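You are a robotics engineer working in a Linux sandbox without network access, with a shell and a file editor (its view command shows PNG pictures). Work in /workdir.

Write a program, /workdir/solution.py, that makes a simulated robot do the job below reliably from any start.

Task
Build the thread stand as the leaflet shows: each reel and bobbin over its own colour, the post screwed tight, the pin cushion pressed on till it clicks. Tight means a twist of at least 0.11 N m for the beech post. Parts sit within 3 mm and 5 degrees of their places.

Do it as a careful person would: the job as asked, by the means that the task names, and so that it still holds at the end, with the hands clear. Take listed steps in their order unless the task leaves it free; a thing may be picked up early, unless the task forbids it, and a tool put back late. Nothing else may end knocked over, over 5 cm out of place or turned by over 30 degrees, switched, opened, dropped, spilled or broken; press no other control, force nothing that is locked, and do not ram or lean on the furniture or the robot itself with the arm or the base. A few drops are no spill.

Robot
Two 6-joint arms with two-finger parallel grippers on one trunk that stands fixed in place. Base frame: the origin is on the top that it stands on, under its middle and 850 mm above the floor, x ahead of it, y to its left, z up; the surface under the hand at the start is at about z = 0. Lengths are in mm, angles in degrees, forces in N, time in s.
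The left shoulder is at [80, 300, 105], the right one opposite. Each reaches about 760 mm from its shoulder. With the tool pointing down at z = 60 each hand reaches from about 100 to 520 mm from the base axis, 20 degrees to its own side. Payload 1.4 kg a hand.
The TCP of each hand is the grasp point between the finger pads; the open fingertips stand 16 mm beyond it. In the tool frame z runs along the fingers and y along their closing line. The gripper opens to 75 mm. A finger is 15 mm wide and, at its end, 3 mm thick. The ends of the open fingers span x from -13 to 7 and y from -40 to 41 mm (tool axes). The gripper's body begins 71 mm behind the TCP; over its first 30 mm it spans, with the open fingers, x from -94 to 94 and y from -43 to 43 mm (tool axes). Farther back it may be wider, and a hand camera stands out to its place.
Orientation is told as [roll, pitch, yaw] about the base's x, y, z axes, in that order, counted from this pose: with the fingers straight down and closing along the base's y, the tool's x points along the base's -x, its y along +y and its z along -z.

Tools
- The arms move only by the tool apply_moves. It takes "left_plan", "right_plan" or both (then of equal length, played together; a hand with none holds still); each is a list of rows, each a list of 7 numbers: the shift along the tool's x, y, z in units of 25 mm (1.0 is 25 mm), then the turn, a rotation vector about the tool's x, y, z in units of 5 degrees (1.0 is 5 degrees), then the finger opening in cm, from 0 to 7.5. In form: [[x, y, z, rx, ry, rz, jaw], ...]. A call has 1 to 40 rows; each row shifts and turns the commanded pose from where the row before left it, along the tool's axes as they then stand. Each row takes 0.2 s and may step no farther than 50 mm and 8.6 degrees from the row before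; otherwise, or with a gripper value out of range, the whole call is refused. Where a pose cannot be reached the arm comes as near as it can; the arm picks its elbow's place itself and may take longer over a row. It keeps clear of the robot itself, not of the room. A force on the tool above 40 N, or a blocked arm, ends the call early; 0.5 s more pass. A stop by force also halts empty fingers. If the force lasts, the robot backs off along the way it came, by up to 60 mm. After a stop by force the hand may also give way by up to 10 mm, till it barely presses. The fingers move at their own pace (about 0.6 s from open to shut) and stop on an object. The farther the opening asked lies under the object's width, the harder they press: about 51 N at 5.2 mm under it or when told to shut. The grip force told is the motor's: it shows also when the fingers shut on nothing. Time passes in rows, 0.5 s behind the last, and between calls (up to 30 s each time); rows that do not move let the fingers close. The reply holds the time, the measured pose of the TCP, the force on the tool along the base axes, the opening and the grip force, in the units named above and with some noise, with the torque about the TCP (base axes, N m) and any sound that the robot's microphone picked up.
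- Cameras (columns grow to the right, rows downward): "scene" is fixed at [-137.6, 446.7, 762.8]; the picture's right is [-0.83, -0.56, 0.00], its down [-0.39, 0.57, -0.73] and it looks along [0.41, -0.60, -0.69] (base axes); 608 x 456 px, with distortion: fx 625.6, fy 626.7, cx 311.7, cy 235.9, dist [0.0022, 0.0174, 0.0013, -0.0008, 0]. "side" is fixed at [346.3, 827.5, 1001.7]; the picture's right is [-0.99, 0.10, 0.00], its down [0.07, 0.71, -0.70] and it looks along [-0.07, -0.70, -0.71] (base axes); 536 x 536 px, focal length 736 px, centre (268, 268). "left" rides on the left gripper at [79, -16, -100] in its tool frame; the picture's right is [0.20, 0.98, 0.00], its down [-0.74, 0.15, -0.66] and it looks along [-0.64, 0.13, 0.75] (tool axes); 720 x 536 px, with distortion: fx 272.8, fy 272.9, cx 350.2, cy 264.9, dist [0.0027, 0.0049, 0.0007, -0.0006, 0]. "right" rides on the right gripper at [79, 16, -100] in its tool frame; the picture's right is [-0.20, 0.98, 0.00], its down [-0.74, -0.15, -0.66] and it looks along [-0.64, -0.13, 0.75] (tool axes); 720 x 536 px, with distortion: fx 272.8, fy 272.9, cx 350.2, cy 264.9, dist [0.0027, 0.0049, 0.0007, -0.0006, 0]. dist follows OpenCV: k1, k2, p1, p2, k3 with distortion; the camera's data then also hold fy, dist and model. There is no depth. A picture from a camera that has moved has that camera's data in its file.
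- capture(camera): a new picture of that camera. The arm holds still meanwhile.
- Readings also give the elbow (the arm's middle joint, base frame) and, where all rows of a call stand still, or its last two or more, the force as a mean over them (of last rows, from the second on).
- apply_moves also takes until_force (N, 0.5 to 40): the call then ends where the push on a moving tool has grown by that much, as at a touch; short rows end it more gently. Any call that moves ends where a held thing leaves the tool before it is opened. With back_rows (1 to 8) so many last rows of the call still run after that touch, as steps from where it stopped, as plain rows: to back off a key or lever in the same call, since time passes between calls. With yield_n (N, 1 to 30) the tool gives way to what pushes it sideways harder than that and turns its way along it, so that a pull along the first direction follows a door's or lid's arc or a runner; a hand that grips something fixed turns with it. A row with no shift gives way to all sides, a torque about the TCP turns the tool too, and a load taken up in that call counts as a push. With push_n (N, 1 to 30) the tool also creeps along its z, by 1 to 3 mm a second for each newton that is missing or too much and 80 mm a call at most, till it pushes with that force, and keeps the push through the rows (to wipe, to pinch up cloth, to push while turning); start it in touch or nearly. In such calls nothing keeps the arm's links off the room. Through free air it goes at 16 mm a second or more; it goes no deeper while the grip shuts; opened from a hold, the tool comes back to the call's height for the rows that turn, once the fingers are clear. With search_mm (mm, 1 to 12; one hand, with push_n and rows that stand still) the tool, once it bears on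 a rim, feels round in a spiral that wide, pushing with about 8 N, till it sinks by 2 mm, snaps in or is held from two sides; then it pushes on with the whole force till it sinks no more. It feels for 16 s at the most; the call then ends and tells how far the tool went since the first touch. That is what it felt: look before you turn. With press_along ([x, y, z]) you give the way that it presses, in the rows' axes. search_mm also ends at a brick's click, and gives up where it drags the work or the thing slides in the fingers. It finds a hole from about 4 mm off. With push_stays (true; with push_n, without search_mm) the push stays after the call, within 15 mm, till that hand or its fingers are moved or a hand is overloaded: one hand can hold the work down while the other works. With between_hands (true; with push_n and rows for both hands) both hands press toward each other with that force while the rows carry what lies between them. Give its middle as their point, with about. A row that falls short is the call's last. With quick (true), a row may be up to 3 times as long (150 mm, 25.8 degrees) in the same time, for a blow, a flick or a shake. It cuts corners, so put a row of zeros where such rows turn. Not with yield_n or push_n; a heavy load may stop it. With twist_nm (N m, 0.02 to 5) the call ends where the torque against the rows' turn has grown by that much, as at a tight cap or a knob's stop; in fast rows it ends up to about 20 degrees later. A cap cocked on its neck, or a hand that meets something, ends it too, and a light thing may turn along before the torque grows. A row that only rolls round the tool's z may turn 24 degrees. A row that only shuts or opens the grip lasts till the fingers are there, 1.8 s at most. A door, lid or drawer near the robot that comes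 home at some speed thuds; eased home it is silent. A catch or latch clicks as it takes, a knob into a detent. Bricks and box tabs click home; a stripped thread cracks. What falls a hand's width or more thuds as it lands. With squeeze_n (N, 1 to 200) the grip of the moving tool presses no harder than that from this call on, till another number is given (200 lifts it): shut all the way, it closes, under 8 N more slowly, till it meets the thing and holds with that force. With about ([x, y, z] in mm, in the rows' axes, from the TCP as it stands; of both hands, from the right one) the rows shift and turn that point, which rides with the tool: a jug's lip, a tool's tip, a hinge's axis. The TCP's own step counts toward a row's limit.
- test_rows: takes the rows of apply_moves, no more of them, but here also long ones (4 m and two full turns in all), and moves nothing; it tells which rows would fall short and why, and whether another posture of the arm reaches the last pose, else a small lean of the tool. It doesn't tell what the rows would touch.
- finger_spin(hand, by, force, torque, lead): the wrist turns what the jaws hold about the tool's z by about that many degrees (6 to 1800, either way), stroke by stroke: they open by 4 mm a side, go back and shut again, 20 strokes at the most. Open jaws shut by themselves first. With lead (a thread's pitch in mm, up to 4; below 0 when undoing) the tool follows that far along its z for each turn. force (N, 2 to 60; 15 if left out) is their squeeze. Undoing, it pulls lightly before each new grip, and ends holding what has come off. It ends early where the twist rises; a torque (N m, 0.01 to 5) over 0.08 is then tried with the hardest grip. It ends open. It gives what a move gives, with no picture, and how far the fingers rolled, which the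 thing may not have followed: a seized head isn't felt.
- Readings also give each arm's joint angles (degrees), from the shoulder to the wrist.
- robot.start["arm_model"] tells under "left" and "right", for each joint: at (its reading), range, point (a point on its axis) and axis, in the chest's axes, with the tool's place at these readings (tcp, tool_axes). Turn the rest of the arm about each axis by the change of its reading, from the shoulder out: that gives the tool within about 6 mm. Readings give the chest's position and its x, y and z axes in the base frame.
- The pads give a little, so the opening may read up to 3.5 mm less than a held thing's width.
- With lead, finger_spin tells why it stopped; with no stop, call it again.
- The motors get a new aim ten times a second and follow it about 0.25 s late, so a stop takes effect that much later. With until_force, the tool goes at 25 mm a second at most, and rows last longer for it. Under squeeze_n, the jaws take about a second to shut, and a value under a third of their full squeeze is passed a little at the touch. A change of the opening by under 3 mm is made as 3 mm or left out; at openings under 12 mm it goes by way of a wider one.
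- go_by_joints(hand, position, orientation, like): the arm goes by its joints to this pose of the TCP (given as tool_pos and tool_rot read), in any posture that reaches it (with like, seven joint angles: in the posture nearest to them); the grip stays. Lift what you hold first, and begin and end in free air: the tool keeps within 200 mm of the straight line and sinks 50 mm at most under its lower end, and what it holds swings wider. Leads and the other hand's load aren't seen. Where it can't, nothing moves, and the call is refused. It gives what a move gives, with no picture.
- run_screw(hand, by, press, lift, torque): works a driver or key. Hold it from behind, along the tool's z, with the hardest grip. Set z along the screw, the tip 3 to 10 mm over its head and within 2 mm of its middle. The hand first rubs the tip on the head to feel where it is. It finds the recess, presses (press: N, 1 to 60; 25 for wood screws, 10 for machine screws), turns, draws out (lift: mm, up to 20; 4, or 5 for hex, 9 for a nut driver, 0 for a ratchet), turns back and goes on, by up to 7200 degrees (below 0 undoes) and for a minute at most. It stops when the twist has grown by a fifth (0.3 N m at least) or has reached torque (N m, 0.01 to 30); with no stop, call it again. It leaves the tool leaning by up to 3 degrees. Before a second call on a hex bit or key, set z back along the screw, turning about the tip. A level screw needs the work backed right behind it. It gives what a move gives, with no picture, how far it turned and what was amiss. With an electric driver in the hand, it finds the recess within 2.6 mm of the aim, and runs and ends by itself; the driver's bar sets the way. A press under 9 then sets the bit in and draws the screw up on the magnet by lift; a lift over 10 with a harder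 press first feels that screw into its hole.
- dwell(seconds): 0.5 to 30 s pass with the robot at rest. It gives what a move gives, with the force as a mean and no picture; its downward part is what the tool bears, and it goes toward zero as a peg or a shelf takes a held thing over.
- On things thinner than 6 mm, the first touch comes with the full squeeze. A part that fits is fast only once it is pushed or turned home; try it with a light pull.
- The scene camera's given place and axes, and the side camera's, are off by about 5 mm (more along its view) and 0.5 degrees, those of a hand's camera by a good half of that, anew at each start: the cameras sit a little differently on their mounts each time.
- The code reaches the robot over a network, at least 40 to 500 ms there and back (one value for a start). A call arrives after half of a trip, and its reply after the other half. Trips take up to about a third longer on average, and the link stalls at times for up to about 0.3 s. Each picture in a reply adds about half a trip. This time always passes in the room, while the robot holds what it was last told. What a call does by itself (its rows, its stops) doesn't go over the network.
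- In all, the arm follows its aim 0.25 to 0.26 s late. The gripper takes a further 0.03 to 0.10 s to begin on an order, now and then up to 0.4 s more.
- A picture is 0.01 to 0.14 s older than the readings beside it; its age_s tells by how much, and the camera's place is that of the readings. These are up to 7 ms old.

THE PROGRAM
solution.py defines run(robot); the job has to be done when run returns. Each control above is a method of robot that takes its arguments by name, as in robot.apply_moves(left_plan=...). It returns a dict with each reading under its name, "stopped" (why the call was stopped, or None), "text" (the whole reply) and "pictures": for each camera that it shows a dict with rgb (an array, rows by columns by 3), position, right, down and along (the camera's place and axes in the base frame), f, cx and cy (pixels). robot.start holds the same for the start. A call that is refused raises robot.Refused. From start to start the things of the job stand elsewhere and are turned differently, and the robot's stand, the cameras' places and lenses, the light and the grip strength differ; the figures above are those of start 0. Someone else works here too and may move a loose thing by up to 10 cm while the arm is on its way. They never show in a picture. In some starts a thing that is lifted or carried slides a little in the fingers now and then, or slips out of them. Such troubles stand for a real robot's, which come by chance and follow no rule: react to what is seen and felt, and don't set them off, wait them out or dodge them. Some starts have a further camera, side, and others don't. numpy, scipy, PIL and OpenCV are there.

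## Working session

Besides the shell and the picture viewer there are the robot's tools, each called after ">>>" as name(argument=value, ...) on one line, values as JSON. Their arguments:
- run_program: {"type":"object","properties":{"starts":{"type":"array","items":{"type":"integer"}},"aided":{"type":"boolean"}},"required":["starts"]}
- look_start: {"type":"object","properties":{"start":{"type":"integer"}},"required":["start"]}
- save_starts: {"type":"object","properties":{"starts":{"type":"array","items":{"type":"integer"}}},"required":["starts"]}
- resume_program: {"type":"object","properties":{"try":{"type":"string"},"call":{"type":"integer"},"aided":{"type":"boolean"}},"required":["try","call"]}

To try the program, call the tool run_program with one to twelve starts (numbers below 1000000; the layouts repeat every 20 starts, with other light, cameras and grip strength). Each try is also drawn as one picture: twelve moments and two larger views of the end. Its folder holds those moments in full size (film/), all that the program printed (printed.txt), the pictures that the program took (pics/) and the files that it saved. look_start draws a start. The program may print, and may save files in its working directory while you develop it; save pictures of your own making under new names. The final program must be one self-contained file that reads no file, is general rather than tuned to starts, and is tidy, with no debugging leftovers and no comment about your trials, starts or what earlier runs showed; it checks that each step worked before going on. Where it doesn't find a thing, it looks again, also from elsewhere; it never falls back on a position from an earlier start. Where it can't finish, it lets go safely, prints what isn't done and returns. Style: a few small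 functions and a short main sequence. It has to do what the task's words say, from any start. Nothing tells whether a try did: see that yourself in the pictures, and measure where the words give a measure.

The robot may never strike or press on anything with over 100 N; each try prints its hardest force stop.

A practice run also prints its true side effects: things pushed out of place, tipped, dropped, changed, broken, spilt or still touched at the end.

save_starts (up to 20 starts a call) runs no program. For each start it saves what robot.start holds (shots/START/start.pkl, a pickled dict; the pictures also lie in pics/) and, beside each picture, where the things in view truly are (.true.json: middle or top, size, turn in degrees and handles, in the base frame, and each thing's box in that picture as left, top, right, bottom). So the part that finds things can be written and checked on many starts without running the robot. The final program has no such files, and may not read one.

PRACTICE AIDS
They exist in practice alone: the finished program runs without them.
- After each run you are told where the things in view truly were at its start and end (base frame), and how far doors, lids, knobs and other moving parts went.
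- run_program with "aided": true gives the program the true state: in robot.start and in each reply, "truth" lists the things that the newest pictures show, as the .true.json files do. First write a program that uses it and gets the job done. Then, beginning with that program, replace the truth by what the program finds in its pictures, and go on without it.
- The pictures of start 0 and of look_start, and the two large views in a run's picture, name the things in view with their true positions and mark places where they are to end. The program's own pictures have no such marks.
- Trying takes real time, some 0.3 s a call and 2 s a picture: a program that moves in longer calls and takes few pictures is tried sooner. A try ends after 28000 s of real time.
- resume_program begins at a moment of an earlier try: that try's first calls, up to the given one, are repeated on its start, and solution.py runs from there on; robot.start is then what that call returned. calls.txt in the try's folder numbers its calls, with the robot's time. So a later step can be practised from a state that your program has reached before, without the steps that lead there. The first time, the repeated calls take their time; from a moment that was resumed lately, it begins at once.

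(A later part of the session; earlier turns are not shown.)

```bash
cd /workdir && cat src/a_geo.py src/b_shapes.py src/c_vision.py
```

```text
"""Builds the thread stand: post, spindles, reels, bobbins, pin cushion.

Every part is a turned shape of known profile. The hand cameras fit these shapes to the edges in
their pictures; that calibrates the arms and guides each pick and each insertion.
Lengths are in mm, angles in degrees; a pose is a 4 x 4 matrix.
"""
import copy
import itertools
from collections import Counter, namedtuple

import cv2
import numpy as np
from scipy.optimize import least_squares
from scipy.spatial import ConvexHull

inv, norm = np.linalg.inv, np.linalg.norm
UP = np.array([0.0, 0.0, 1.0])


class Failed(Exception):
    """A step did not work."""


# ---------------------------------------------------------------- geometry

def turn(vector):
    """Rotation matrix of a rotation vector."""
    return cv2.Rodrigues(np.radians(np.asarray(vector, float)))[0]


def turn_of(R):
    """Rotation vector of a rotation matrix."""
    v = np.array([R[2, 1] - R[1, 2], R[0, 2] - R[2, 0], R[1, 0] - R[0, 1]]) / 2
    return np.degrees(v * np.arctan2(norm(v), (np.trace(R) - 1) / 2) / max(norm(v), 1e-12))


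def pose(place=(0, 0, 0), R=np.eye(3)):
    T = np.eye(4)
    T[:3, :3], T[:3, 3] = R, place
    return T


def carry(T, points):
    return np.asarray(points, float) @ T[:3, :3].T + T[:3, 3]


def nudged(T, step):
    """T shifted and turned along its own axes."""
    return T @ pose(step[:3], turn(step[3:]))


def step_to(A, B):
    """The step for which nudged(A, step) is B."""
    D = inv(A) @ B
    return np.r_[D[:3, 3], turn_of(D[:3, :3])]


def shifted(T, shift):
    return pose(T[:3, 3] + shift, T[:3, :3])


def raised(T, height):
    return shifted(T, UP * height)


def between(A, B, pace):
    """Poses on the straight way from A to B, at most pace apart, ending with B."""
    shift, swing = B[:3, 3] - A[:3, 3], turn_of(A[:3, :3].T @ B[:3, :3])
    count = int(max(norm(shift) / pace, norm(swing) / (pace / 3))) + 1
    shares = np.arange(1, count + 1) / count
    return [pose(A[:3, 3] + share * shift, A[:3, :3] @ turn(share * swing)) for share in shares]


def bearing(v):
    return np.degrees(np.arctan2(v[1], v[0]))


def circle(n):
    a = np.arange(n) * 2 * np.pi / n
    return np.c_[np.cos(a), np.sin(a), np.zeros(n)]


def hand_axes(yaw, tilt):
    """Fingers down, closing level; tilt swings the fingertips forward."""
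    return turn([0, 0, yaw]) @ turn([0, -tilt, 0]) @ np.diag([-1.0, 1.0, -1.0])


# ---------------------------------------------------------------- the parts

# Profiles as (radius, height, surface up to the next point); "own" is the part's colour.
PROFILES = {
    "reel": [(4.1, 0, "wood"), (15.2, 0, "wood"), (15.2, 2.6, "wood"), (14.55, 2.6, "own"), (14.55, 39.4, "wood"),
             (15.2, 39.4, "wood"), (15.2, 41.7, "shiny"), (4.1, 41.7, None)],
    "bobbin": [(4.15, 0, "own"), (10.2, 0, "own"), (9.75, 5.8, "own"), (10.2, 11.6, "shiny"), (4.15, 11.6, None)],
    "spindle": [(0, 0, "shiny"), (2.3, 0, "shiny"), (2.9, 1, "shiny"), (2.9, 18, "own"), (7.17, 18, "own"),
                (7.17, 26.6, "own"), (2.8, 26.6, "own"), (2.8, 85.8, "own"), (1.4, 89, "own"), (0, 89, None)],
    "post": [(0, 0, "own"), (13.3, 0, "own"), (13.3, 21.6, "own"), (8.85, 30.7, "own"), (8.85, 58, "own"),
             (13.3, 66.4, "own"), (13.3, 95.9, "own"), (4.9, 95.9, "own"), (4.9, 106.3, "own"), (3.9, 107.3, "own"),
             (0, 107.3, None)],
    "cushion": [(0, 0, "wood"), (22.1, 0, "wood"), (22.1, 13.6, "wood"), (20, 13.6, "own"), (22.1, 17, "own"),
                (23.4, 22.6, "own"), (21.8, 28.6, "own"), (17.8, 33.5, "own"), (7, 36, "own"), (0, 36, None)],
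    "ring": [(8, 0, None), (22.5, 0, None), (22.5, 0.01, "own"), (8, 0.01, None)],
}
# Hue range and least saturation of each surface.
COLOURS = {"red": (-20, 14, 0.25), "yellow": (42, 72, 0.45), "green": (85, 170, 0.2), "blue": (200, 240, 0.25),
           "purple": (250, 320, 0.25), "brass": (30, 54, 0.52), "wood": (20, 46, 0.22), "shiny": (0, 361, -1)}
RINGS = {"green": (48, -48), "yellow": (48, 48), "blue": (-48, -48), "red": (-48, 48)}
FOOT_TOP = 27.6     # the level of the coloured rings
TRAY_FLOOR = 4.0
RACK_FLOOR = 8.0
PIN_LENGTH = 18.0

# A finger's outline as its camera sees it, from the back of the finger round the tip (tool frame).
FINGER_OUTLINE = np.array([[6.2, 23.7, -50], [6.2, 7.5, -11], [6.2, 2.7, 16], [6.2, 0, 16], [-6.6, 0, 16],
                           [-41.5, 1.4, -25]])


class Block:
    """A convex solid."""

    def __init__(self, corners):
        self.faces = ConvexHull(corners).equations

    def distance(self, points):
        return (points @ self.faces[:, :3].T + self.faces[:, 3]).max(-1)


def box(xs, ys, zs):
    return Block(list(itertools.product(xs, ys, zs)))


def finger_block(*sections):
    """A piece of a finger between sections given as (z, least x, thickness)."""
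    return Block([(x, y, z) for z, far, thick in sections for x in (far, 6.2) for y in (0, thick)])


FINGER = [finger_block((16, -6.6, 2.7), (-11, -30, 7.5)), finger_block((-11, -30, 7.5), (-35, -53, 17.5)),
          finger_block((-35, -53, 17.5), (-57, -96, 27)), box((-96, 16), (-45, 30), (-80, -57))]
BODY = box((-96, 30), (-45, 45), (-200, -71))
CAMERA = box((30, 98), (-38, 38), (-200, -76))


class Gripper:
    """The gripper as a solid."""

    def __init__(self, T, opening, solids=(BODY,)):
        self.pose, self.opening, self.solids = T, opening, solids

    def distance(self, points, gap=True):
        """Roughly how far the points lie outside; without gap, the room between the fingers counts as filled."""
        p = carry(inv(self.pose), points)
        q = p.copy()
        q[..., 1] = np.maximum(np.abs(p[..., 1]) - self.opening / 2, -np.inf if gap else 0)
        return np.min([b.distance(q) for b in FINGER] + [b.distance(p) for b in self.solids], 0)


class Part:
    """A turned part; its pose has the origin under its middle and z along its axis."""

    def __init__(self, kind, colour, T=None):
        self.kind, self.colour, self.pose = kind, colour, T
        self.name = f"{colour} {kind}"
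        self.profile = np.array([p[:2] for p in PROFILES[kind]], float)
        self.surfaces = [colour if p[2] == "own" else p[2] for p in PROFILES[kind]]
        self.radius, self.height = self.profile.max(0)
        self.sunk = PIN_LENGTH if kind == "spindle" else 0.0

    def distance(self, points):
        """Roughly how far the points lie outside of the part."""
        p = carry(inv(self.pose), points)
        r, z = self.profile[1:-1].T
        side = np.hypot(p[..., 0], p[..., 1]) - np.interp(p[..., 2], z + np.arange(len(z)) * 1e-6, r)
        return np.maximum(side, np.abs(p[..., 2] - self.height / 2) - self.height / 2)

    def skin(self):
        """Points on the part's surface."""
        r, z = self.profile[1:-1].T
        rings = [np.interp(h, z + np.arange(len(z)) * 1e-6, r) * circle(12) + h * UP
                 for h in np.linspace(0.1, self.height - 0.1, int(self.height / 6) + 2)]
        return carry(self.pose, np.vstack(rings))

    def outline(self, eye):
        """Contours seen from eye, as points, points a little outward of them, tangents and surfaces."""
        eye = carry(inv(self.pose), eye)
        along = np.roll(self.profile, -1, 0) - self.profile
        along /= np.maximum(norm(along, axis=1, keepdims=True), 1e-9)
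        rows = []
        for i, (r, z) in enumerate(self.profile):
            u = circle(int(16 + 2 * r))
            points = r * u + z * UP
            facing = [((eye - points) * (along[j, 1] * u - along[j, 0] * UP)).sum(1) > 0 for j in (i - 1, i)]
            convex = along[i - 1, 0] * along[i, 1] - along[i - 1, 1] * along[i, 0] > 0
            unlike = self.surfaces[i - 1] != self.surfaces[i]
            for j, side, sign in ((i - 1, 0, 1), (i, 1, -1)):
                seen = facing[side] & np.where(facing[1 - side], unlike, convex)
                outward = sign * (along[j, 0] * u + along[j, 1] * UP)
                if r > 0 and self.surfaces[j]:
                    rows += [(p, o, np.cross(UP, p), self.surfaces[j]) for p, o in zip(points[seen], outward[seen])]
            if self.surfaces[i] and abs(along[i, 1]) > 0.05:
                rows += self.flanks(i, along[i], eye)
        return [row for row in rows if row[0][2] >= self.sunk]

    def flanks(self, i, along, eye):
        """The two lines on which the eye's rays graze the cone from profile point i to the next."""
        start, end = self.profile[i:i + 2]
        cosine = (start[0] + along[0] / along[1] * (eye[2] - start[1])) / max(norm(eye[:2]), 1e-6)
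        count = int(norm(end - start) / 2.5)
        if abs(cosine) > 0.95 or count < 1:
            return []
        rows = []
        for sign in (-1, 1):
            u = turn([0, 0, bearing(eye) + sign * np.degrees(np.arccos(cosine))])[:, 0]
            for r, z in start + np.outer((np.arange(count) + 0.5) / count, end - start):
                rows.append((r * u + z * UP, along[1] * u - along[0] * UP, along[0] * u + along[1] * UP,
                             self.surfaces[i]))
        return rows


class Stand:
    """The foot with the parts mounted so far, whose poses count from the middle of its top."""
    kind = name = "foot"
    block = box((-78, 78), (-78, 78), (-FOOT_TOP, -0.5))

    def __init__(self, T=None, parts=()):
        self.pose, self.parts = T, list(parts)

    def distance(self, points):
        p = carry(inv(self.pose), points)
        return np.min([solid.distance(p) for solid in [self.block, *self.parts]], 0)

    def mimics(self, part, T):
        """Whether what seems to be a loose part at T is a piece of the foot, or a mounted part."""
        place = carry(inv(self.pose), T[:3, 3])
        return (self.block.distance(place + UP * part.height / 2) < 0
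                or any(p.kind == part.kind and norm(p.pose[:3, 3] - place) < 20 for p in self.parts))

    def skin(self):
        return carry(self.pose, np.vstack([UP * 13] + [part.skin() for part in self.parts]))

    def outline(self, eye):
        rows = [(np.r_[place, 0] + r * u, sign * u, np.cross(UP, u), colour) for colour, place in RINGS.items()
                for r, sign in ((22.5, 1), (8.03, -1)) for u in circle(int(12 + 2 * r))]
        for part in self.parts:
            rows += [(point + part.pose[:3, 3], *rest) for point, *rest in part.outline(carry(inv(self.pose), eye))]
        return rows

# ---------------------------------------------------------------- seeing

Outline = namedtuple("Outline", "points pixels normals surfaces")
Sighting = namedtuple("Sighting", "pose weight score count")
NOT_SEEN = Sighting(None, None, 0.0, 0)
ROUGHLY = np.array([20, 20, 15, 4, 4, 4.0])
WORK_MIDDLE, WORK_REACH = np.array([280, 0]), np.array([200, 600])


class View:
    """One picture, with the pose of its camera and the gripper that stands in it."""

    def __init__(self, picture, gains=1.0):
        self.pose = self.gripper = None
        self.rgb = (picture["rgb"] * gains).astype(np.float32)
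        self.focal = np.array([picture["f"], picture.get("fy", picture["f"])])
        self.centre = np.array([picture["cx"], picture["cy"]])
        self.dist = np.array(picture.get("dist", np.zeros(5)), float)
        smooth = cv2.GaussianBlur(self.rgb, (0, 0), 0.7)
        self.tones = np.log(smooth + 25)
        hue, saturation, value = cv2.split(cv2.cvtColor(smooth / 255, cv2.COLOR_RGB2HSV))
        self.masks = {name: (((hue - low) % 360 < high - low) & (saturation > least) & (value > 0.06)) * np.uint8(255)
                      for name, (low, high, least) in COLOURS.items()}

    def pixels(self, points, camera=None):
        p = carry(inv(self.pose if camera is None else camera), points)
        x, y = np.moveaxis(p[..., :2] / np.maximum(p[..., 2:], 1), -1, 0)
        k1, k2, p1, p2, k3 = self.dist
        r = x * x + y * y
        g = 1 + r * (k1 + r * (k2 + r * k3)) + 2 * p1 * y + 2 * p2 * x
        return np.stack([x * g + p2 * r, y * g + p1 * r], -1) * self.focal + self.centre

    def on_level(self, pixels, z):
        """The points at height z that the pixels show."""
        flat = cv2.undistortPoints(((pixels - self.centre) / self.focal).reshape(-1, 1, 2), np.eye(3), self.dist)
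        rays = np.c_[flat[:, 0], np.ones(len(flat))] @ self.pose[:3, :3].T
        return self.pose[:3, 3] + rays * (z - self.pose[2, 3]) / np.minimum(rays[:, 2:], -1e-3)

    def shows(self, pixels, margin=6):
        return ((pixels > margin) & (pixels < np.array(self.rgb.shape[1::-1]) - 1 - margin)).all(-1)

    def normals(self, points, tangents, outward=None):
        """Pixels of the points, and unit normals there to the tangents."""
        pixels = self.pixels(points)
        t = self.pixels(points + 0.01 * tangents) - pixels
        normals = t[..., ::-1] * [1, -1] / np.maximum(norm(t, axis=-1, keepdims=True), 1e-9)
        if outward is not None:
            normals *= np.sign((normals * (self.pixels(points + 0.01 * outward) - pixels)).sum(-1, keepdims=True))
        return pixels, normals

    def outline(self, thing, others):
        """The part of a thing's outline that nothing hides."""
        points, outward, tangents, surfaces = contour(thing, self.pose[:3, 3], [self.gripper, *others])
        R = thing.pose[:3, :3]
        pixels, normals = self.normals(carry(thing.pose, points), tangents @ R.T, outward @ R.T)
        seen = self.shows(pixels)
        return Outline(points[seen], pixels[seen], normals[seen], surfaces[seen])

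    def matches(self, pixels, surfaces):
        """Whether each row of pixels shows the colour of its surface."""
        result = np.zeros(pixels.shape[:2])
        for name in set(surfaces):
            result[surfaces == name] = sample(self.masks[name], pixels[surfaces == name]) / 255
        return result

    def evidence(self, pixels, normals, surfaces):
        """How well an outline suits the picture (0 to 1), for each column of places of its points."""
        inner, outer = pixels - 2 * normals, pixels + 2 * normals
        strength = np.minimum(contrast(sample(self.tones, outer) - sample(self.tones, inner)) / 0.25, 1)
        return (strength * self.matches(inner, surfaces) * (1 - 0.3 * self.matches(outer, surfaces))).mean(0)


def contour(thing, eye, others):
    """The points of a thing's outline that are in sight from eye, in its own frame."""
    points, outward, tangents, surfaces = map(np.array, zip(*thing.outline(eye)))
    world, seen = carry(thing.pose, points), np.ones(len(points), bool)
    rays = world[:, None] + (eye - world)[:, None] * np.linspace(0.1, 0.9, 50)[:, None] ** 2
    for solid in {thing, *others}:
        seen[seen] = solid.distance(rays[seen]).min(1) > (-0.2 if solid is thing else 0.8)
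    return points[seen], outward[seen], tangents[seen], surfaces[seen]


def contrast(jump):
    grey = jump.mean(-1)
    return np.hypot(0.6 * grey, 1.2 * norm(jump - grey[..., None], axis=-1))


def sample(image, pixels):
    pixels = pixels.astype(np.float32)
    return cv2.remap(image, pixels[..., 0], pixels[..., 1], cv2.INTER_LINEAR, borderMode=cv2.BORDER_REPLICATE)


def find_edges(view, pixels, normals, reach, merit):
    """How far along each normal the best edge lies, and how clear it is (0 to 1)."""
    steps = np.arange(-reach - 2, reach + 2.1, 0.5)
    lines = pixels[:, None] + steps[:, None] * normals[:, None]
    side = normals[:, None, ::-1] * [0.7, -0.7]
    colours = (sample(view.rgb, lines - side) + sample(view.rgb, lines) + sample(view.rgb, lines + side)) / 3
    jump = np.log(colours[:, 6:-2] + 25) - np.log(colours[:, 2:-6] + 25)
    quality = merit(jump, steps[4:-4])
    best = (quality * np.exp(-0.5 * (steps[4:-4] / reach) ** 2)).argmax(1)
    rows = np.arange(len(best))
    window = colours[rows[:, None], best[:, None] + np.arange(9)]
    span = window[:, 0] - window[:, -1]
    share = ((window - window[:, -1:]) * span[:, None]).sum(2) / ((span ** 2).sum(1)[:, None] + 1e-6)
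    offsets = steps[best] + 0.5 * np.clip(share, -0.1, 1.1).sum(1) - 0.25
    return offsets, np.clip((quality[rows, best] - 0.06) / 0.2, 0, 1)


def colour_edges(view, outline, reach):
    """Edges at which the outline's own colour ends."""
    def merit(jump, steps):
        inside, outside = (view.matches(outline.pixels[:, None] + (steps[:, None] + d) * outline.normals[:, None],
                                        outline.surfaces) for d in (-1.8, 1.8))
        return contrast(jump) * (0.15 + 0.85 * inside) * (1 - 0.4 * outside)
    return find_edges(view, outline.pixels, outline.normals, reach, merit)


def fit_step(project, pixels, normals, offsets, clarity, step, spread, blur):
    """The step, of the given spread, that best lays projected points on the found edges."""
    edges = pixels + offsets[:, None] * normals

    def misses(x):
        return ((project(x) - edges) * normals).sum(1)
    for _ in range(6):
        miss = misses(step)
        slope = np.array([misses(step + 1e-3 * e) - miss for e in np.eye(6)]).T / 1e-3
        weights = clarity / (1 + (miss / blur) ** 2) ** 2 / (0.7 + blur) ** 2
        weight = slope.T @ (slope * weights[:, None])
        step = step - np.linalg.solve(weight + np.diag(spread ** -2), slope.T @ (weights * miss) + step / spread ** 2)
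    return step, weight, clarity * (np.abs(misses(step)) < 1.2)


def best_shift(view, outline, reach):
    """The shift in the picture that suits the outline best."""
    grid = np.array(list(itertools.product(np.arange(-reach, reach + 0.1, 1.5), repeat=2)))
    merit = view.evidence(outline.pixels[:, None] + grid, outline.normals[:, None], outline.surfaces)
    return grid[(merit - 0.03 * (norm(grid, axis=1) / reach) ** 2).argmax()]


def sight(view, thing, spread, others=(), search=0, guess=None):
    """Where the picture shows a thing that is thought to be at its pose or the guess, give or take spread."""
    before, guess = thing.pose, thing.pose if guess is None else guess
    step, spread = np.zeros(6), np.array(spread, float)
    try:
        for reach, blur in ((search, 0), (4, 2.0), (2.5, 1.0), (1.5, 0.5)):
            if reach == 0:
                continue
            thing.pose = nudged(guess, step)
            outline = view.outline(thing, others)
            if len(outline.points) < 12:
                return NOT_SEEN
            if blur:
                offsets, clarity = colour_edges(view, outline, reach)
            else:
                offsets, clarity = outline.normals @ best_shift(view, outline, reach), np.ones(len(outline.points))
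            step, weight, hits = fit_step(lambda x: view.pixels(carry(nudged(guess, x), outline.points)),
                                          outline.pixels, outline.normals, offsets, clarity, step, spread,
                                          blur or reach)
        own = view.matches((outline.pixels - 2 * outline.normals)[:, None], outline.surfaces)[:, 0]
        return Sighting(nudged(guess, step), weight, (np.minimum(2 * hits, 1) * own).mean(), len(hits))
    finally:
        thing.pose = before


def white_balance(picture, mount):
    """The gains that give the gripper's grey body a set brightness and no colour."""
    view = View(picture)
    patch = view.pixels(list(itertools.product([10], range(-25, 26, 2), range(-95, -65, 2))), mount)
    return 52 / np.median(sample(view.rgb, patch[None])[0], 0)


def find_mount(views, mount):
    """The camera's true pose on the gripper, from the outline of the open fingers."""
    counts = (14, 8, 1, 4, 14)
    line = np.vstack([a + np.outer(np.arange(1, n + 1) / (n + 1), b - a)
                      for a, b, n in zip(FINGER_OUTLINE, FINGER_OUTLINE[1:], counts)])
    runs = np.repeat(np.diff(FINGER_OUTLINE, axis=0), counts, 0)
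    line[:, 1] += views[0].opening / 2
    points, tangents = np.vstack([line, line * [1, -1, 1]]), np.vstack([-runs, runs * [1, -1, 1]])
    view = copy.copy(views[0])
    view.pose, view.rgb = mount, np.max([v.rgb for v in views], 0)
    pixels, normals = view.normals(points, tangents)
    grid = np.array(list(itertools.product(range(-9, 10), range(-9, 10), range(-12, 13, 3)))) @ mount[:3, :3].T
    grey = np.log(cv2.GaussianBlur(view.rgb.mean(2), (0, 0), 1.5) + 20)
    moved = view.pixels(points - grid[:, None])
    gain = np.clip(sample(grey, moved + 2.5 * normals) - sample(grey, moved - 2.5 * normals), -0.3, 0.5)
    step = np.r_[grid[gain.sum(1).argmax()] @ mount[:3, :3], 0, 0, 0]
    for reach in (5, 3, 2, 1.5):
        view.pose = nudged(mount, step)
        pixels, normals = view.normals(points, tangents)
        offsets, clarity = find_edges(view, pixels, normals, reach, lambda jump, _: 0.6 * jump.mean(2))
        step, _, hits = fit_step(lambda x: view.pixels(points, nudged(mount, x)), pixels, normals, offsets,
                                 clarity, step, np.array([9, 9, 9, 0.6, 0.6, 0.6]), reach / 3)
    if hits.mean() < 0.5:
        raise Failed("the hand camera does not show its fingers")
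    return nudged(mount, step)


def likely_places(view, part, floor, count):
    """The places on a floor at which an upright part suits the picture best."""
    eye = view.pose[:3, 3]
    wide = cv2.dilate(view.masks[part.colour], np.ones((17, 17) if part.kind == "ring" else (7, 7)))
    pixels = 2.0 * np.argwhere(wide[::2, ::2])[:, ::-1]
    places = view.on_level(np.r_[pixels, [[0, 0]]], floor + part.height / 2)[:-1] - UP * part.height / 2
    places = places[(np.abs(places[:, :2] - WORK_MIDDLE) < WORK_REACH).all(1)]
    away = places[:, :2] - eye[:2]
    ranges, merit = norm(away, axis=1), np.zeros(len(places))
    for band in np.unique(ranges[ranges < 450] // 30):
        here = ranges // 30 == band
        part.pose = pose([eye[0] + 30 * band + 15, eye[1], floor])
        *vectors, surfaces = (a[::2] for a in contour(part, eye, []))
        x, y = (away[here] / ranges[here, None]).T
        axes = np.array([[x, y, 0 * x], [-y, x, 0 * x], [0 * x, 0 * x, 0 * x + 1]], np.float32)
        points, outward, tangents = (np.einsum("pi,ijn->pnj", v, axes) for v in vectors)
        merit[here] = view.evidence(*view.normals(points + places[here], tangents, outward), surfaces)
    best = []
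    while len(best) < count and merit.max(initial=0) > 0.25:
        best.append(places[merit.argmax()])
        merit[norm(places - best[-1], axis=1) < 20] = 0
    return best


def candidates(view, part, floor, spread, count=3, guesses=()):
    """Sightings of upright parts like this one anywhere on a floor, or at the guessed places."""
    found = []
    for place, search in [(p, 0) for p in likely_places(view, part, floor, count)] + [(p, 6) for p in guesses]:
        part.pose = pose(place)
        found.append(sight(view, part, spread, search=search))
    return sorted((s for s in found if s.score > 0.35), key=lambda s: -s.score)


def find_foot(view, mounted):
    """Looks for the foot anywhere in the picture, by pairs of its rings."""
    rings = [(np.array(at), view.on_level(view.pixels(s.pose[:3, 3]), FOOT_TOP)[0, :2]) for colour, at in RINGS.items()
             for s in candidates(view, Part("ring", colour), FOOT_TOP, [20, 20, 20, 4, 4, 0.01])]
    best = NOT_SEEN
    for (a, seen_a), (b, seen_b) in itertools.combinations(rings, 2):
        if abs(norm(seen_a - seen_b) - norm(a - b)) < 0.15 * norm(a - b):
            R = turn([0, 0, bearing(seen_a - seen_b) - bearing(a - b)])
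            foot = Stand(pose(np.r_[(seen_a + seen_b) / 2 - R[:2, :2] @ (a + b) / 2, FOOT_TOP], R), mounted)
            foot.pose = align_rings(view, foot, rings, ROUGHLY)
            best = max(best, sight(view, foot, ROUGHLY), key=lambda s: s.score * s.count)
            if best.score > 0.75 and best.count > 150:
                break
    return best


def align_rings(view, foot, rings, spread):
    """The foot's pose that lays its rings on the ones that were seen near them."""
    near = [(np.r_[at, 0], view.pixels(np.r_[seen, FOOT_TOP])) for at, seen in rings
            if norm(carry(foot.pose, np.r_[at, 0])[:2] - seen) < 25]
    points, pixels = map(np.array, zip(*near))

    def misses(x):
        return np.r_[(view.pixels(carry(nudged(foot.pose, x), points)) - pixels).ravel(), x / spread]
    return nudged(foot.pose, least_squares(misses, np.zeros(6)).x)
```

```bash
cd /workdir && cat src/d_arm.py src/e_bench.py
```

```text
# ---------------------------------------------------------------- the arms

JOINTS = [0, 1, 3, 4, 5, 6]
FRICTION = np.array([0.4, 0.3, 0.8, 0.75, 0.6, 0.6])     # how far an unloaded joint trails its command
STIFFNESS = np.radians([80, 80, 80, 10, 10, 10])         # N m for a degree that a joint gives way
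PLAY = np.array([0.18, 0.0, 0.0, 0.0, 0.06, 0.0])        # how far a link trails its motor
# Spread of what the readings miss: six joint offsets, sag of three joints per N m, shift of the arm's base.
ERROR_SPREAD = np.array([3.0] * 6 + [0.3] * 3 + [1.0, 1.0, 2.0])
JOINT_NOISE = 0.1
ELBOW_LEAST, ELBOW_EASY = 30.0, 55.0     # a nearly straight arm moves erratically
CAMERA_ROOM = 70.0     # between the hand's camera and the middle of the arm's own base
FORCE_STEP = 4.0
POISE = 9.0     # the height from which the last, exact move down begins


def read_pose(reply, side):
    roll, pitch, yaw = reply[side + "_tool_rot"]
    R = turn([0, 0, yaw]) @ turn([0, pitch, 0]) @ turn([roll, 0, 0])
    return pose(reply[side + "_tool_pos"], R @ hand_axes(0, 0))


def told_angles(T):
    """A tool pose's orientation as the robot tells it."""
    R = T[:3, :3] @ hand_axes(0, 0).T
    return np.degrees([np.arctan2(R[2, 1], R[2, 2]), -np.arcsin(R[2, 0]), np.arctan2(R[1, 0], R[0, 0])])


def squared(axes):
    """The rotation matrix nearest to three given axes."""
    u, _, v = np.linalg.svd(np.array(axes, float).T)
    return u @ v


class Chain:
    """An arm's kinematics."""

    def __init__(self, start, side):
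        model, chest = start["arm_model"][side], np.array(start["chest position"])
        self.rest, self.limits = np.array(model["at"])[JOINTS], np.array(model["range"], float)[JOINTS]
        self.limits[2, 0] = ELBOW_LEAST
        self.points, self.axes = np.array(model["point"])[JOINTS] + chest, np.array(model["axis"])[JOINTS]
        self.axes /= norm(self.axes, axis=1, keepdims=True)
        self.tool = pose(model["tcp"] + chest, squared(model["tool_axes"]))

    def forward(self, q):
        """The tool's pose, and the joints' points and axes."""
        T, points, axes = np.eye(4), [], []
        for point, axis, angle in zip(self.points, self.axes, q - self.rest):
            points.append(T[:3, :3] @ point + T[:3, 3])
            axes.append(T[:3, :3] @ axis)
            R = turn(axis * angle)
            T = T @ pose(point - R @ point, R)
        return T @ self.tool, np.array(points), np.array(axes)

    def slopes(self, q):
        """The tool's pose, and its step for a degree of each joint."""
        T, points, axes = self.forward(q)
        return T, np.hstack([np.radians(np.cross(axes, T[:3, 3] - points)) @ T[:3, :3], axes @ T[:3, :3]]).T

    def guess(self, T):
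        """Rough joint angles for a tool pose."""
        heading = bearing(T[:2, 3] - self.points[0, :2])
        swing = (bearing(T[:2, 1]) - 90 - heading + 180) % 360 - 180
        return np.array([heading * self.axes[0, 2], 20, 85, 65, 90, swing * self.axes[5, 2]])

    def inverse(self, goal, q):
        """Joint angles near q that reach the goal, or None."""
        for _ in range(25):
            T, slopes = self.slopes(q)
            miss = step_to(T, goal)
            if np.abs(miss).max() < 2e-3:
                return q
            change = np.linalg.solve(slopes.T @ slopes + 1e-3 * np.eye(6), slopes.T @ miss)
            q = q + change * min(1, 25 / np.abs(change).max())
        return None

    def loads(self, q):
        """Torque of the arm's weight about its three pitch joints."""
        T, points, axes = self.forward(q)
        masses = np.array([1.5, 1.0, 0.4, 0.9])[:, None] * 9.81e-3
        middles = np.array([points[1:3].mean(0), points[2:4].mean(0), points[4], carry(T, [0, 0, -110])])
        return np.array([np.cross(UP, (masses * (middles - points[j]))[j - 1:].sum(0)) @ axes[j] for j in (1, 2, 3)])


class Arm:
    """One arm. Its poses are true ones: the readings, corrected by what its camera has taught."""

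    def __init__(self, robot, side):
        self.robot, self.side, self.chain = robot, side, Chain(robot.start, side)
        self.base = self.chain.points[0, :2]
        self.errors, self.links = np.zeros(len(ERROR_SPREAD)), self.chain.rest
        self.read(robot.start)
        self.jaw = min(self.opening, 75.0)
        self.held = self.grasp = self.felt = self.plan = self.taken_at = None
        self.clicked = False
        picture = robot.start["pictures"][side]
        camera = pose(picture["position"], squared([picture[k] for k in ("right", "down", "along")]))
        self.mount = inv(read_pose(robot.start, side)) @ camera
        self.gains = white_balance(picture, self.mount)
        self.command = self.motors

    def read(self, reply):
        """Takes the joint angles from a reply; the tool's pose, told more finely, refines them."""
        self.reply, self.opening = reply, reply[self.side + "_grip_width"]
        told = np.array(reply[self.side + "_joint angles"])[JOINTS]
        T, slopes = self.chain.slopes(told)
        miss = step_to(T, read_pose(reply, self.side))
        self.motors = told + np.linalg.solve(slopes.T @ slopes + 0.5 * np.eye(6), slopes.T @ miss)
        self.links = np.clip(self.links, self.motors - PLAY, self.motors + PLAY)

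    def bend(self, q, errors):
        return errors[:6] + np.r_[0, errors[6:9] * self.chain.loads(q), 0, 0]

    def tool_at(self, q, errors):
        return shifted(self.chain.forward(q + self.bend(q, errors))[0], errors[9:])

    @property
    def tool(self):
        return self.tool_at(self.links, self.errors)

    @property
    def tip(self):
        """The lower end of the held part in the tool's frame: as seen, and corrected by touch."""
        return self.grasp[:3, 3] + self.felt

    def fits(self, q, margin=1.2):
        """Whether the joints are within their limits and the hand's camera is clear of the arm's base."""
        camera = carry(self.chain.forward(q)[0], [98, 0, -100])
        return (np.all((q > self.chain.limits[:, 0] + margin) & (q < self.chain.limits[:, 1] - margin))
                and norm(camera[:2] - self.base) > CAMERA_ROOM + 4 * margin - max(camera[2] - 170, 0))

    def joints_for(self, T, margin=1.2):
        """The joint angles, as they would be read, at which the tool truly is at T; None if out of reach."""
        q = self.chain.inverse(shifted(T, -self.errors[9:]), self.chain.guess(T))
        if q is None:
            return None
        q = q - self.bend(q - self.errors[:6], self.errors)
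        return q if self.fits(q, margin) else None

    def call(self, control, **arguments):
        try:
            self.read(control(**arguments))
        except self.robot.Refused as why:
            raise Failed(f"the {self.side} arm refused: {why}") from None
        if self.held and self.held.kind == "cushion" and any(word in self.reply["text"] for word in ("snap", "click")):
            self.clicked = True

    def send(self, commands, rest=1):
        """Plays joint commands as rows."""
        rows, T = [], self.chain.forward(self.command)[0]
        for q in commands:
            goal = self.chain.forward(q)[0]
            step = step_to(T, goal)
            for left in range(int(max(norm(step[:3]) / 45, norm(step[3:]) / 8)) + 1, 0, -1):
                step = step_to(T, goal) / left
                rows.append([*(step[:3] / 25).tolist(), *(step[3:] / 5).tolist(), self.jaw / 10])
                T = nudged(T, step)
            self.command = q
        rows += [[0.0] * 6 + [self.jaw / 10]] * rest
        for i in range(0, len(rows), 40):
            self.call(self.robot.apply_moves, **{self.side + "_plan": rows[i:i + 40]})
            if self.reply["stopped"] or "out of reach" in self.reply["text"]:
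                raise Failed(f"the {self.side} arm was stopped: {self.reply['stopped'] or 'out of reach'}")

    def relax(self):
        """Sets the command to where the arm is, so that no joint pulls."""
        q, T = self.motors, self.chain.forward(self.motors)[0]
        self.call(self.robot.go_by_joints, hand=self.side, position=T[:3, 3].tolist(),
                  orientation=told_angles(T).tolist(), like=np.insert(q, 2, 0).tolist())
        self.command = q

    def go(self, stops, pace=30.0, urge=0.0, load=0.0):
        """Takes the joints through the stops; each leads by its friction and play while it moves."""
        q, lead, commands = self.links, self.command - self.links, []
        for stop in stops:
            step = step_to(self.chain.forward(q)[0], self.chain.forward(stop)[0])
            count = int(max(norm(step[:3]) / pace, norm(step[3:]) / (pace / 5))) + 1
            push = np.clip((stop - q) / 0.1, -1, 1)
            drag = FRICTION + PLAY
            drag[1] += self.chain.loads(stop)[0] * (0.065 if push[1] > 0 else 0.12)
            if urge:
                drag = np.maximum(drag, np.sign(push) * lead + urge - np.abs(stop - q))
            lead = push * drag + (1 - np.abs(push)) * np.clip(lead, -FRICTION / 2, FRICTION / 2)
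            commands += [q + (stop - q) * (i + 1) / count + lead + load for i in range(count)]
            self.links, q = q, stop
        self.send(commands)

    def reach(self, T):
        q = self.joints_for(T)
        if q is None:
            raise Failed(f"the {self.side} arm does not reach {T[:3, 3].round()}")
        return q

    def move(self, *goals, pace=30.0):
        self.go([self.reach(goal) for goal in goals], pace)

    def line(self, goal, pace=12.0):
        """Moves straight to the goal."""
        self.move(*between(self.tool, goal, pace), pace=pace + 1)

    def poise(self, goal):
        """Moves straight to just over the goal, from where the shoulder alone lowers the tool to it."""
        q = self.reach(goal)
        q[1] -= np.degrees(POISE / norm(goal[:2, 3] - self.base))
        self.relax()
        self.line(self.tool_at(q, self.errors))

    def way_to(self, point, target):
        """Turns of the base, the shoulder and the wrist that bring a point of the tool to a target."""
        T, points, axes = self.chain.forward(self.links + self.bend(self.links, self.errors))
        levers = np.radians(np.cross(axes, carry(T, point) - points)).T
        return levers, target - carry(self.tool, point)

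    def off_line(self, point, target):
        """How far a point of the tool would pass by the target if the shoulder alone lowered it."""
        levers, miss = self.way_to(point, target)
        return norm(miss - levers[:, 1] * miss[2] / levers[2, 1])

    def aim(self, point, target, tolerance):
        """Sets the arm so that lowering it by its shoulder alone brings a point of the tool to the target.

        The wrist moves in jerks of a few millimetres, so it is nudged until one of them ends near enough.
        """
        for _ in range(30):
            if self.off_line(point, target) < tolerance:
                break
            levers, miss = self.way_to(point, target)
            change = np.zeros(6)
            change[[0, 1, 3]] = np.linalg.solve(levers[:, [0, 1, 3]], miss)
            change[1] = (miss[2] + POISE) / levers[2, 1] if miss[2] > -POISE / 2 else 0
            change[np.abs(change) * norm(levers, axis=0) < 0.7 * tolerance] = 0
            self.go([self.links + change], urge=0.15)
        self.relax()

    def lower(self, point, height, pace=4.0):
        """Lowers a point of the tool by the shoulder alone, so that the other joints do not stir."""
        levers, miss = self.way_to(point, UP * height)
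        self.go([self.links + np.eye(6)[1] * miss[2] / levers[2, 1]], pace, urge=0.15)

    def set_jaw(self, opening):
        self.jaw = float(opening)
        self.send([], rest=2)

    def spin(self, angle, torque, pitch):
        """Screws on what stands between the fingers; tells how far it turned and whether it got tight."""
        self.call(self.robot.finger_spin, hand=self.side, by=angle, force=20, torque=torque, lead=pitch)
        outcome = self.reply["fingers rolled"], "torque asked for" in self.reply["text"]
        self.relax()
        return outcome

    def press(self, goal, most):
        """Pushes the held part straight down, harder wherever it sticks, until it clicks or the force is used up.

        Each joint is commanded past its place by as much as the force bends it, so that the push stays upright.
        """
        force = FORCE_STEP
        while force <= most and not self.clicked:
            height = self.tool[2, 3]
            bend = np.degrees(self.way_to(self.tip, UP)[0][2]) / -1000 / STIFFNESS
            self.go([self.reach(raised(goal, max(height - goal[2, 3], 0) - 4))], load=force * bend)
            if self.tool[2, 3] > height - 0.8:
                force += FORCE_STEP
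        self.relax()

    def look(self):
        view = View(self.robot.capture(camera=self.side)["pictures"][self.side], self.gains)
        view.arm, view.joints, view.opening = self, self.links, self.opening
        return self.locate(view)

    def locate(self, view):
        """Gives one of this arm's views the camera pose that the present calibration says."""
        view.gripper = Gripper(self.tool_at(view.joints, self.errors), view.opening)
        view.pose = view.gripper.pose @ self.mount
        return view

    def facing(self, place, tilt, swing=0.0):
        """A tool pose at a place, facing away from the arm's base but for swing."""
        return pose(place, hand_axes(bearing(np.asarray(place)[:2] - self.base) + swing, tilt))


class Fix:
    """A sighting of a thing at rest, kept for the calibration."""

    def __init__(self, view, thing, seen):
        self.arm, self.joints, self.thing = view.arm, view.joints, thing
        self.in_tool = inv(view.gripper.pose) @ seen.pose
        ray = np.r_[(inv(seen.pose) @ view.pose)[:3, 3], 0, 0, 0] * (0.002 if thing.kind == "foot" else 0.01)
        self.spread = inv(seen.weight + 1e-6 * np.eye(6)) + np.outer(ray, ray)

    def miss(self, errors, step=np.zeros(6)):
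        return step_to(self.arm.tool_at(self.joints, errors) @ self.in_tool, nudged(self.thing.pose, step))

    def linearised(self):
        """The miss, its slopes by the arm's errors and by the thing's place, and its weight."""
        errors = self.arm.errors
        miss = self.miss(errors)
        by_errors = np.array([self.miss(errors + 0.01 * e) - miss for e in np.eye(len(errors))]).T / 0.01
        by_place = np.array([self.miss(errors, 0.01 * e) - miss for e in np.eye(6)[[0, 1, 5]]]).T / 0.01
        return miss, by_errors, by_place, inv(self.spread + JOINT_NOISE ** 2 * by_errors[:, :6] @ by_errors[:, :6].T)

    def misfit(self):
        """The miss as a multiple of its expected size."""
        miss, _, _, trust = self.linearised()
        return np.sqrt(miss @ trust @ miss)


def calibrate(fixes):
    """Fits the arms' errors and the things' places to the fixes."""
    arms, things = list({fix.arm: 0 for fix in fixes}), list({fix.thing: 0 for fix in fixes})
    size, split = len(ERROR_SPREAD), len(ERROR_SPREAD) * len(arms)
    prior = np.r_[np.tile(ERROR_SPREAD, len(arms)), np.full(3 * len(things), 100.0)] ** -2.0
    for tolerance in (200, 30, 10, 5, 4, 4):
        weight = np.diag(prior)
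        pull = -prior * np.r_[np.concatenate([arm.errors for arm in arms]), np.zeros(3 * len(things))]
        for fix in fixes:
            miss, by_errors, by_place, trust = fix.linearised()
            slope = np.zeros((6, len(prior)))
            a, t = size * arms.index(fix.arm), split + 3 * things.index(fix.thing)
            slope[:, a:a + size], slope[:, t:t + 3] = by_errors, by_place
            trust = trust / (1 + miss @ trust @ miss / tolerance ** 2)
            weight += slope.T @ trust @ slope
            pull -= slope.T @ trust @ miss
        change = np.linalg.solve(weight, pull)
        for arm, step in zip(arms, change[:split].reshape(-1, size)):
            arm.errors = arm.errors + step
        for thing, (x, y, yaw) in zip(things, change[split:].reshape(-1, 3)):
            thing.pose = nudged(thing.pose, [x, y, 0, 0, 0, yaw])


# ---------------------------------------------------------------- the bench

# Each kind: the height on which it stands at first, how high over the foot it sits in the end,
# and how far it slides from where it begins to go on.
FLOORS = {"post": TRAY_FLOOR, "spindle": RACK_FLOOR, "reel": TRAY_FLOOR, "bobbin": TRAY_FLOOR, "cushion": TRAY_FLOOR}
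SEATS = {"post": (1.3, 12.1), "spindle": (-18.6, PIN_LENGTH), "reel": (8.0, 62.4), "bobbin": (50.0, 20.4),
         "cushion": (97.2, 11.4)}


class Step:
    """One part to be mounted; seat and entry are places of its lower end, counted from the foot."""

    def __init__(self, kind, colour, ring=None):
        self.kind, self.colour = kind, colour
        self.name = f"{colour} {kind}" + (f" over the {ring} ring" if ring else "")
        self.seat = np.array([*RINGS.get(ring, (0, 0)), SEATS[kind][0]])
        self.entry = self.seat + UP * SEATS[kind][1]


STEPS = [Step("post", "wood"), *(Step("spindle", "brass", ring) for ring in RINGS),
         *(Step(kind, ring, ring) for kind in ("reel", "bobbin") for ring in RINGS), Step("cushion", "purple")]
# Views of the whole bench: distance from the arm's base, bearing inward, height, tilt, swing.
OVERVIEW = [(250, -12, 185, 12, 0), (290, 5, 180, 15, 25), (220, 25, 175, 5, 0), (250, 50, 180, 10, 0),
            (300, 45, 175, 18, -20)]
# Views of the foot: distance before it, to its side, height, tilt, swing.
CLOSE_VIEWS = [(30, 40, 170, 18, 20), (70, -40, 150, 30, -25), (20, -30, 120, 20, 25), (40, 30, 100, 27, -20),
               (90, 0, 120, 40, 0), (-10, 0, 110, 10, 0), (0, 0, 70, 20, 0)]
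PARKED = (240, -25, 200, 15)
UPRIGHT = [6, 6, 3, 1, 1, 0.01]


def overview_pose(arm, distance, inward, height, tilt, swing=0):
    place = arm.base + distance * turn([0, 0, -inward * np.sign(arm.base[1])])[:2, 0]
    return arm.facing(np.r_[place, height], tilt, swing)


def overview_poses(arm, attempt):
    """Where the hand looks at the bench from; each attempt has other places."""
    change = np.array([[0, 0, 0, 0, 0], [-30, 10, 0, 0, -12], [25, -10, 0, 5, 12]])[attempt % 3]
    poses = [overview_pose(arm, *(place + change)) for place in OVERVIEW]
    return [T for T in poses if arm.joints_for(T, 3) is not None]


def overview(arm, attempt):
    views = []
    for T in overview_poses(arm, attempt):
        arm.move(T)
        views.append(arm.look())
    return views


def park(arm, height=215.0):
    """Takes the hand up, as upright as the arm can hold it there, and aside."""
    poses = (arm.facing(np.r_[arm.tool[:2, 3], height], tilt) for tilt in range(10, 60, 3))
    arm.move(*itertools.islice((T for T in poses if arm.joints_for(T, 4) is not None), 1), overview_pose(arm, *PARKED))


class Bench:
    """The arms, and what they know of the foot and the loose parts."""

    def __init__(self, robot):
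        self.arms = [Arm(robot, side) for side in ("right", "left")]
        self.stand, self.parts = Stand(), []

    @property
    def steps_left(self):
        return STEPS[len(self.stand.parts):]

    @property
    def holder(self):
        return next((arm for arm in self.arms if arm.held), None)

    def survey(self, attempt):
        """Calibrates both arms on the foot, checks that it has stayed in place meanwhile, and finds the parts."""
        views, fixes = [], []
        for arm in self.arms:
            arm.errors = np.zeros(len(ERROR_SPREAD))
            arm.relax()
            park(arm, 175)
        for arm in self.arms:
            views += self.study_foot(arm, attempt, fixes)
            park(arm)
        last_views = overview(self.arms[0], attempt + 1)
        park(self.arms[0])
        fixes += self.find_stand(last_views)
        calibrate(fixes)
        if max(fix.misfit() for fix in fixes) > 10:
            raise Failed("the views of the foot disagree")
        fixes += self.find_loose_parts([view.arm.locate(view) for view in views + last_views])
        calibrate(fixes)

    def study_foot(self, arm, attempt, fixes):
        foot, views = self.stand, overview(arm, attempt)
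        arm.mount = find_mount(views, arm.mount)
        fixes += self.find_stand([arm.locate(view) for view in views])
        for before, aside, height, tilt, swing in CLOSE_VIEWS:
            calibrate(fixes)
            middle = foot.pose[:3, 3]
            offset = turn([0, 0, bearing(middle[:2] - arm.base) + swing]) @ [-before, aside, height - FOOT_TOP]
            T = arm.facing(middle + offset, tilt, swing)
            if arm.joints_for(T, 4) is not None:
                arm.move(T)
                view = arm.look()
                seen = sight(view, foot, [8, 8, 8, 2, 2, 2], search=15)
                if seen.score > 0.7:
                    fixes.append(Fix(view, foot, seen))
        calibrate(fixes)
        return views

    def find_stand(self, views):
        """Finds the foot where it was or anywhere else."""
        foot, fixes, least = self.stand, [], 0.7 - 0.02 * len(self.stand.parts)
        for view in views:
            seen = sight(view, foot, ROUGHLY, search=15) if foot.parts else NOT_SEEN
            if seen.score < least:
                seen = find_foot(view, foot.parts)
            if seen.score > least and seen.count > 120:
                fixes.append(Fix(view, foot, seen))
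                foot.pose = pose([*seen.pose[:2, 3], FOOT_TOP], turn([0, 0, bearing(seen.pose[:2, 0])]))
        if not fixes:
            raise Failed("the foot is not to be seen")
        return fixes

    def find_loose_parts(self, views):
        """Finds the parts that are still to be mounted; the next one may have been started on its seat."""
        self.parts, fixes, first = [], [], self.steps_left[0]
        on_seat = carry(self.stand.pose, np.linspace(first.seat, first.entry, 4))
        for (kind, colour), count in Counter((step.kind, step.colour) for step in self.steps_left).items():
            like, guesses = Part(kind, colour), on_seat if (kind, colour) == (first.kind, first.colour) else ()
            sightings = [(view, seen) for view in views
                         for seen in candidates(view, like, FLOORS[kind], UPRIGHT, count + 2, guesses)
                         if not self.stand.mimics(like, seen.pose)]
            for T, group in agreed_places(sightings, count):
                if abs(T[2, 3] - FLOORS[kind]) < 6:
                    T[2, 3] = FLOORS[kind]
                self.parts.append(Part(kind, colour, T))
                fixes += [Fix(view, self.parts[-1], seen) for view, seen in group if seen.score > 0.55]
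        return fixes


def agreed_places(sightings, count):
    """The places on which the sightings agree best, each with the sightings that show it."""
    for _ in range(count):
        if not sightings:
            return
        places = np.array([seen.pose[:3, 3] for _, seen in sightings])
        votes = np.array([seen.score ** 4 * min(seen.count, 60) for _, seen in sightings])
        near = norm(places[:, None] - places, axis=2) < 9
        group = near[(near @ votes).argmax()]
        middle = np.average(places[group], 0, votes[group])
        yield pose(middle), list(itertools.compress(sightings, group))
        sightings = list(itertools.compress(sightings, norm(places - middle, axis=1) > 30))
```

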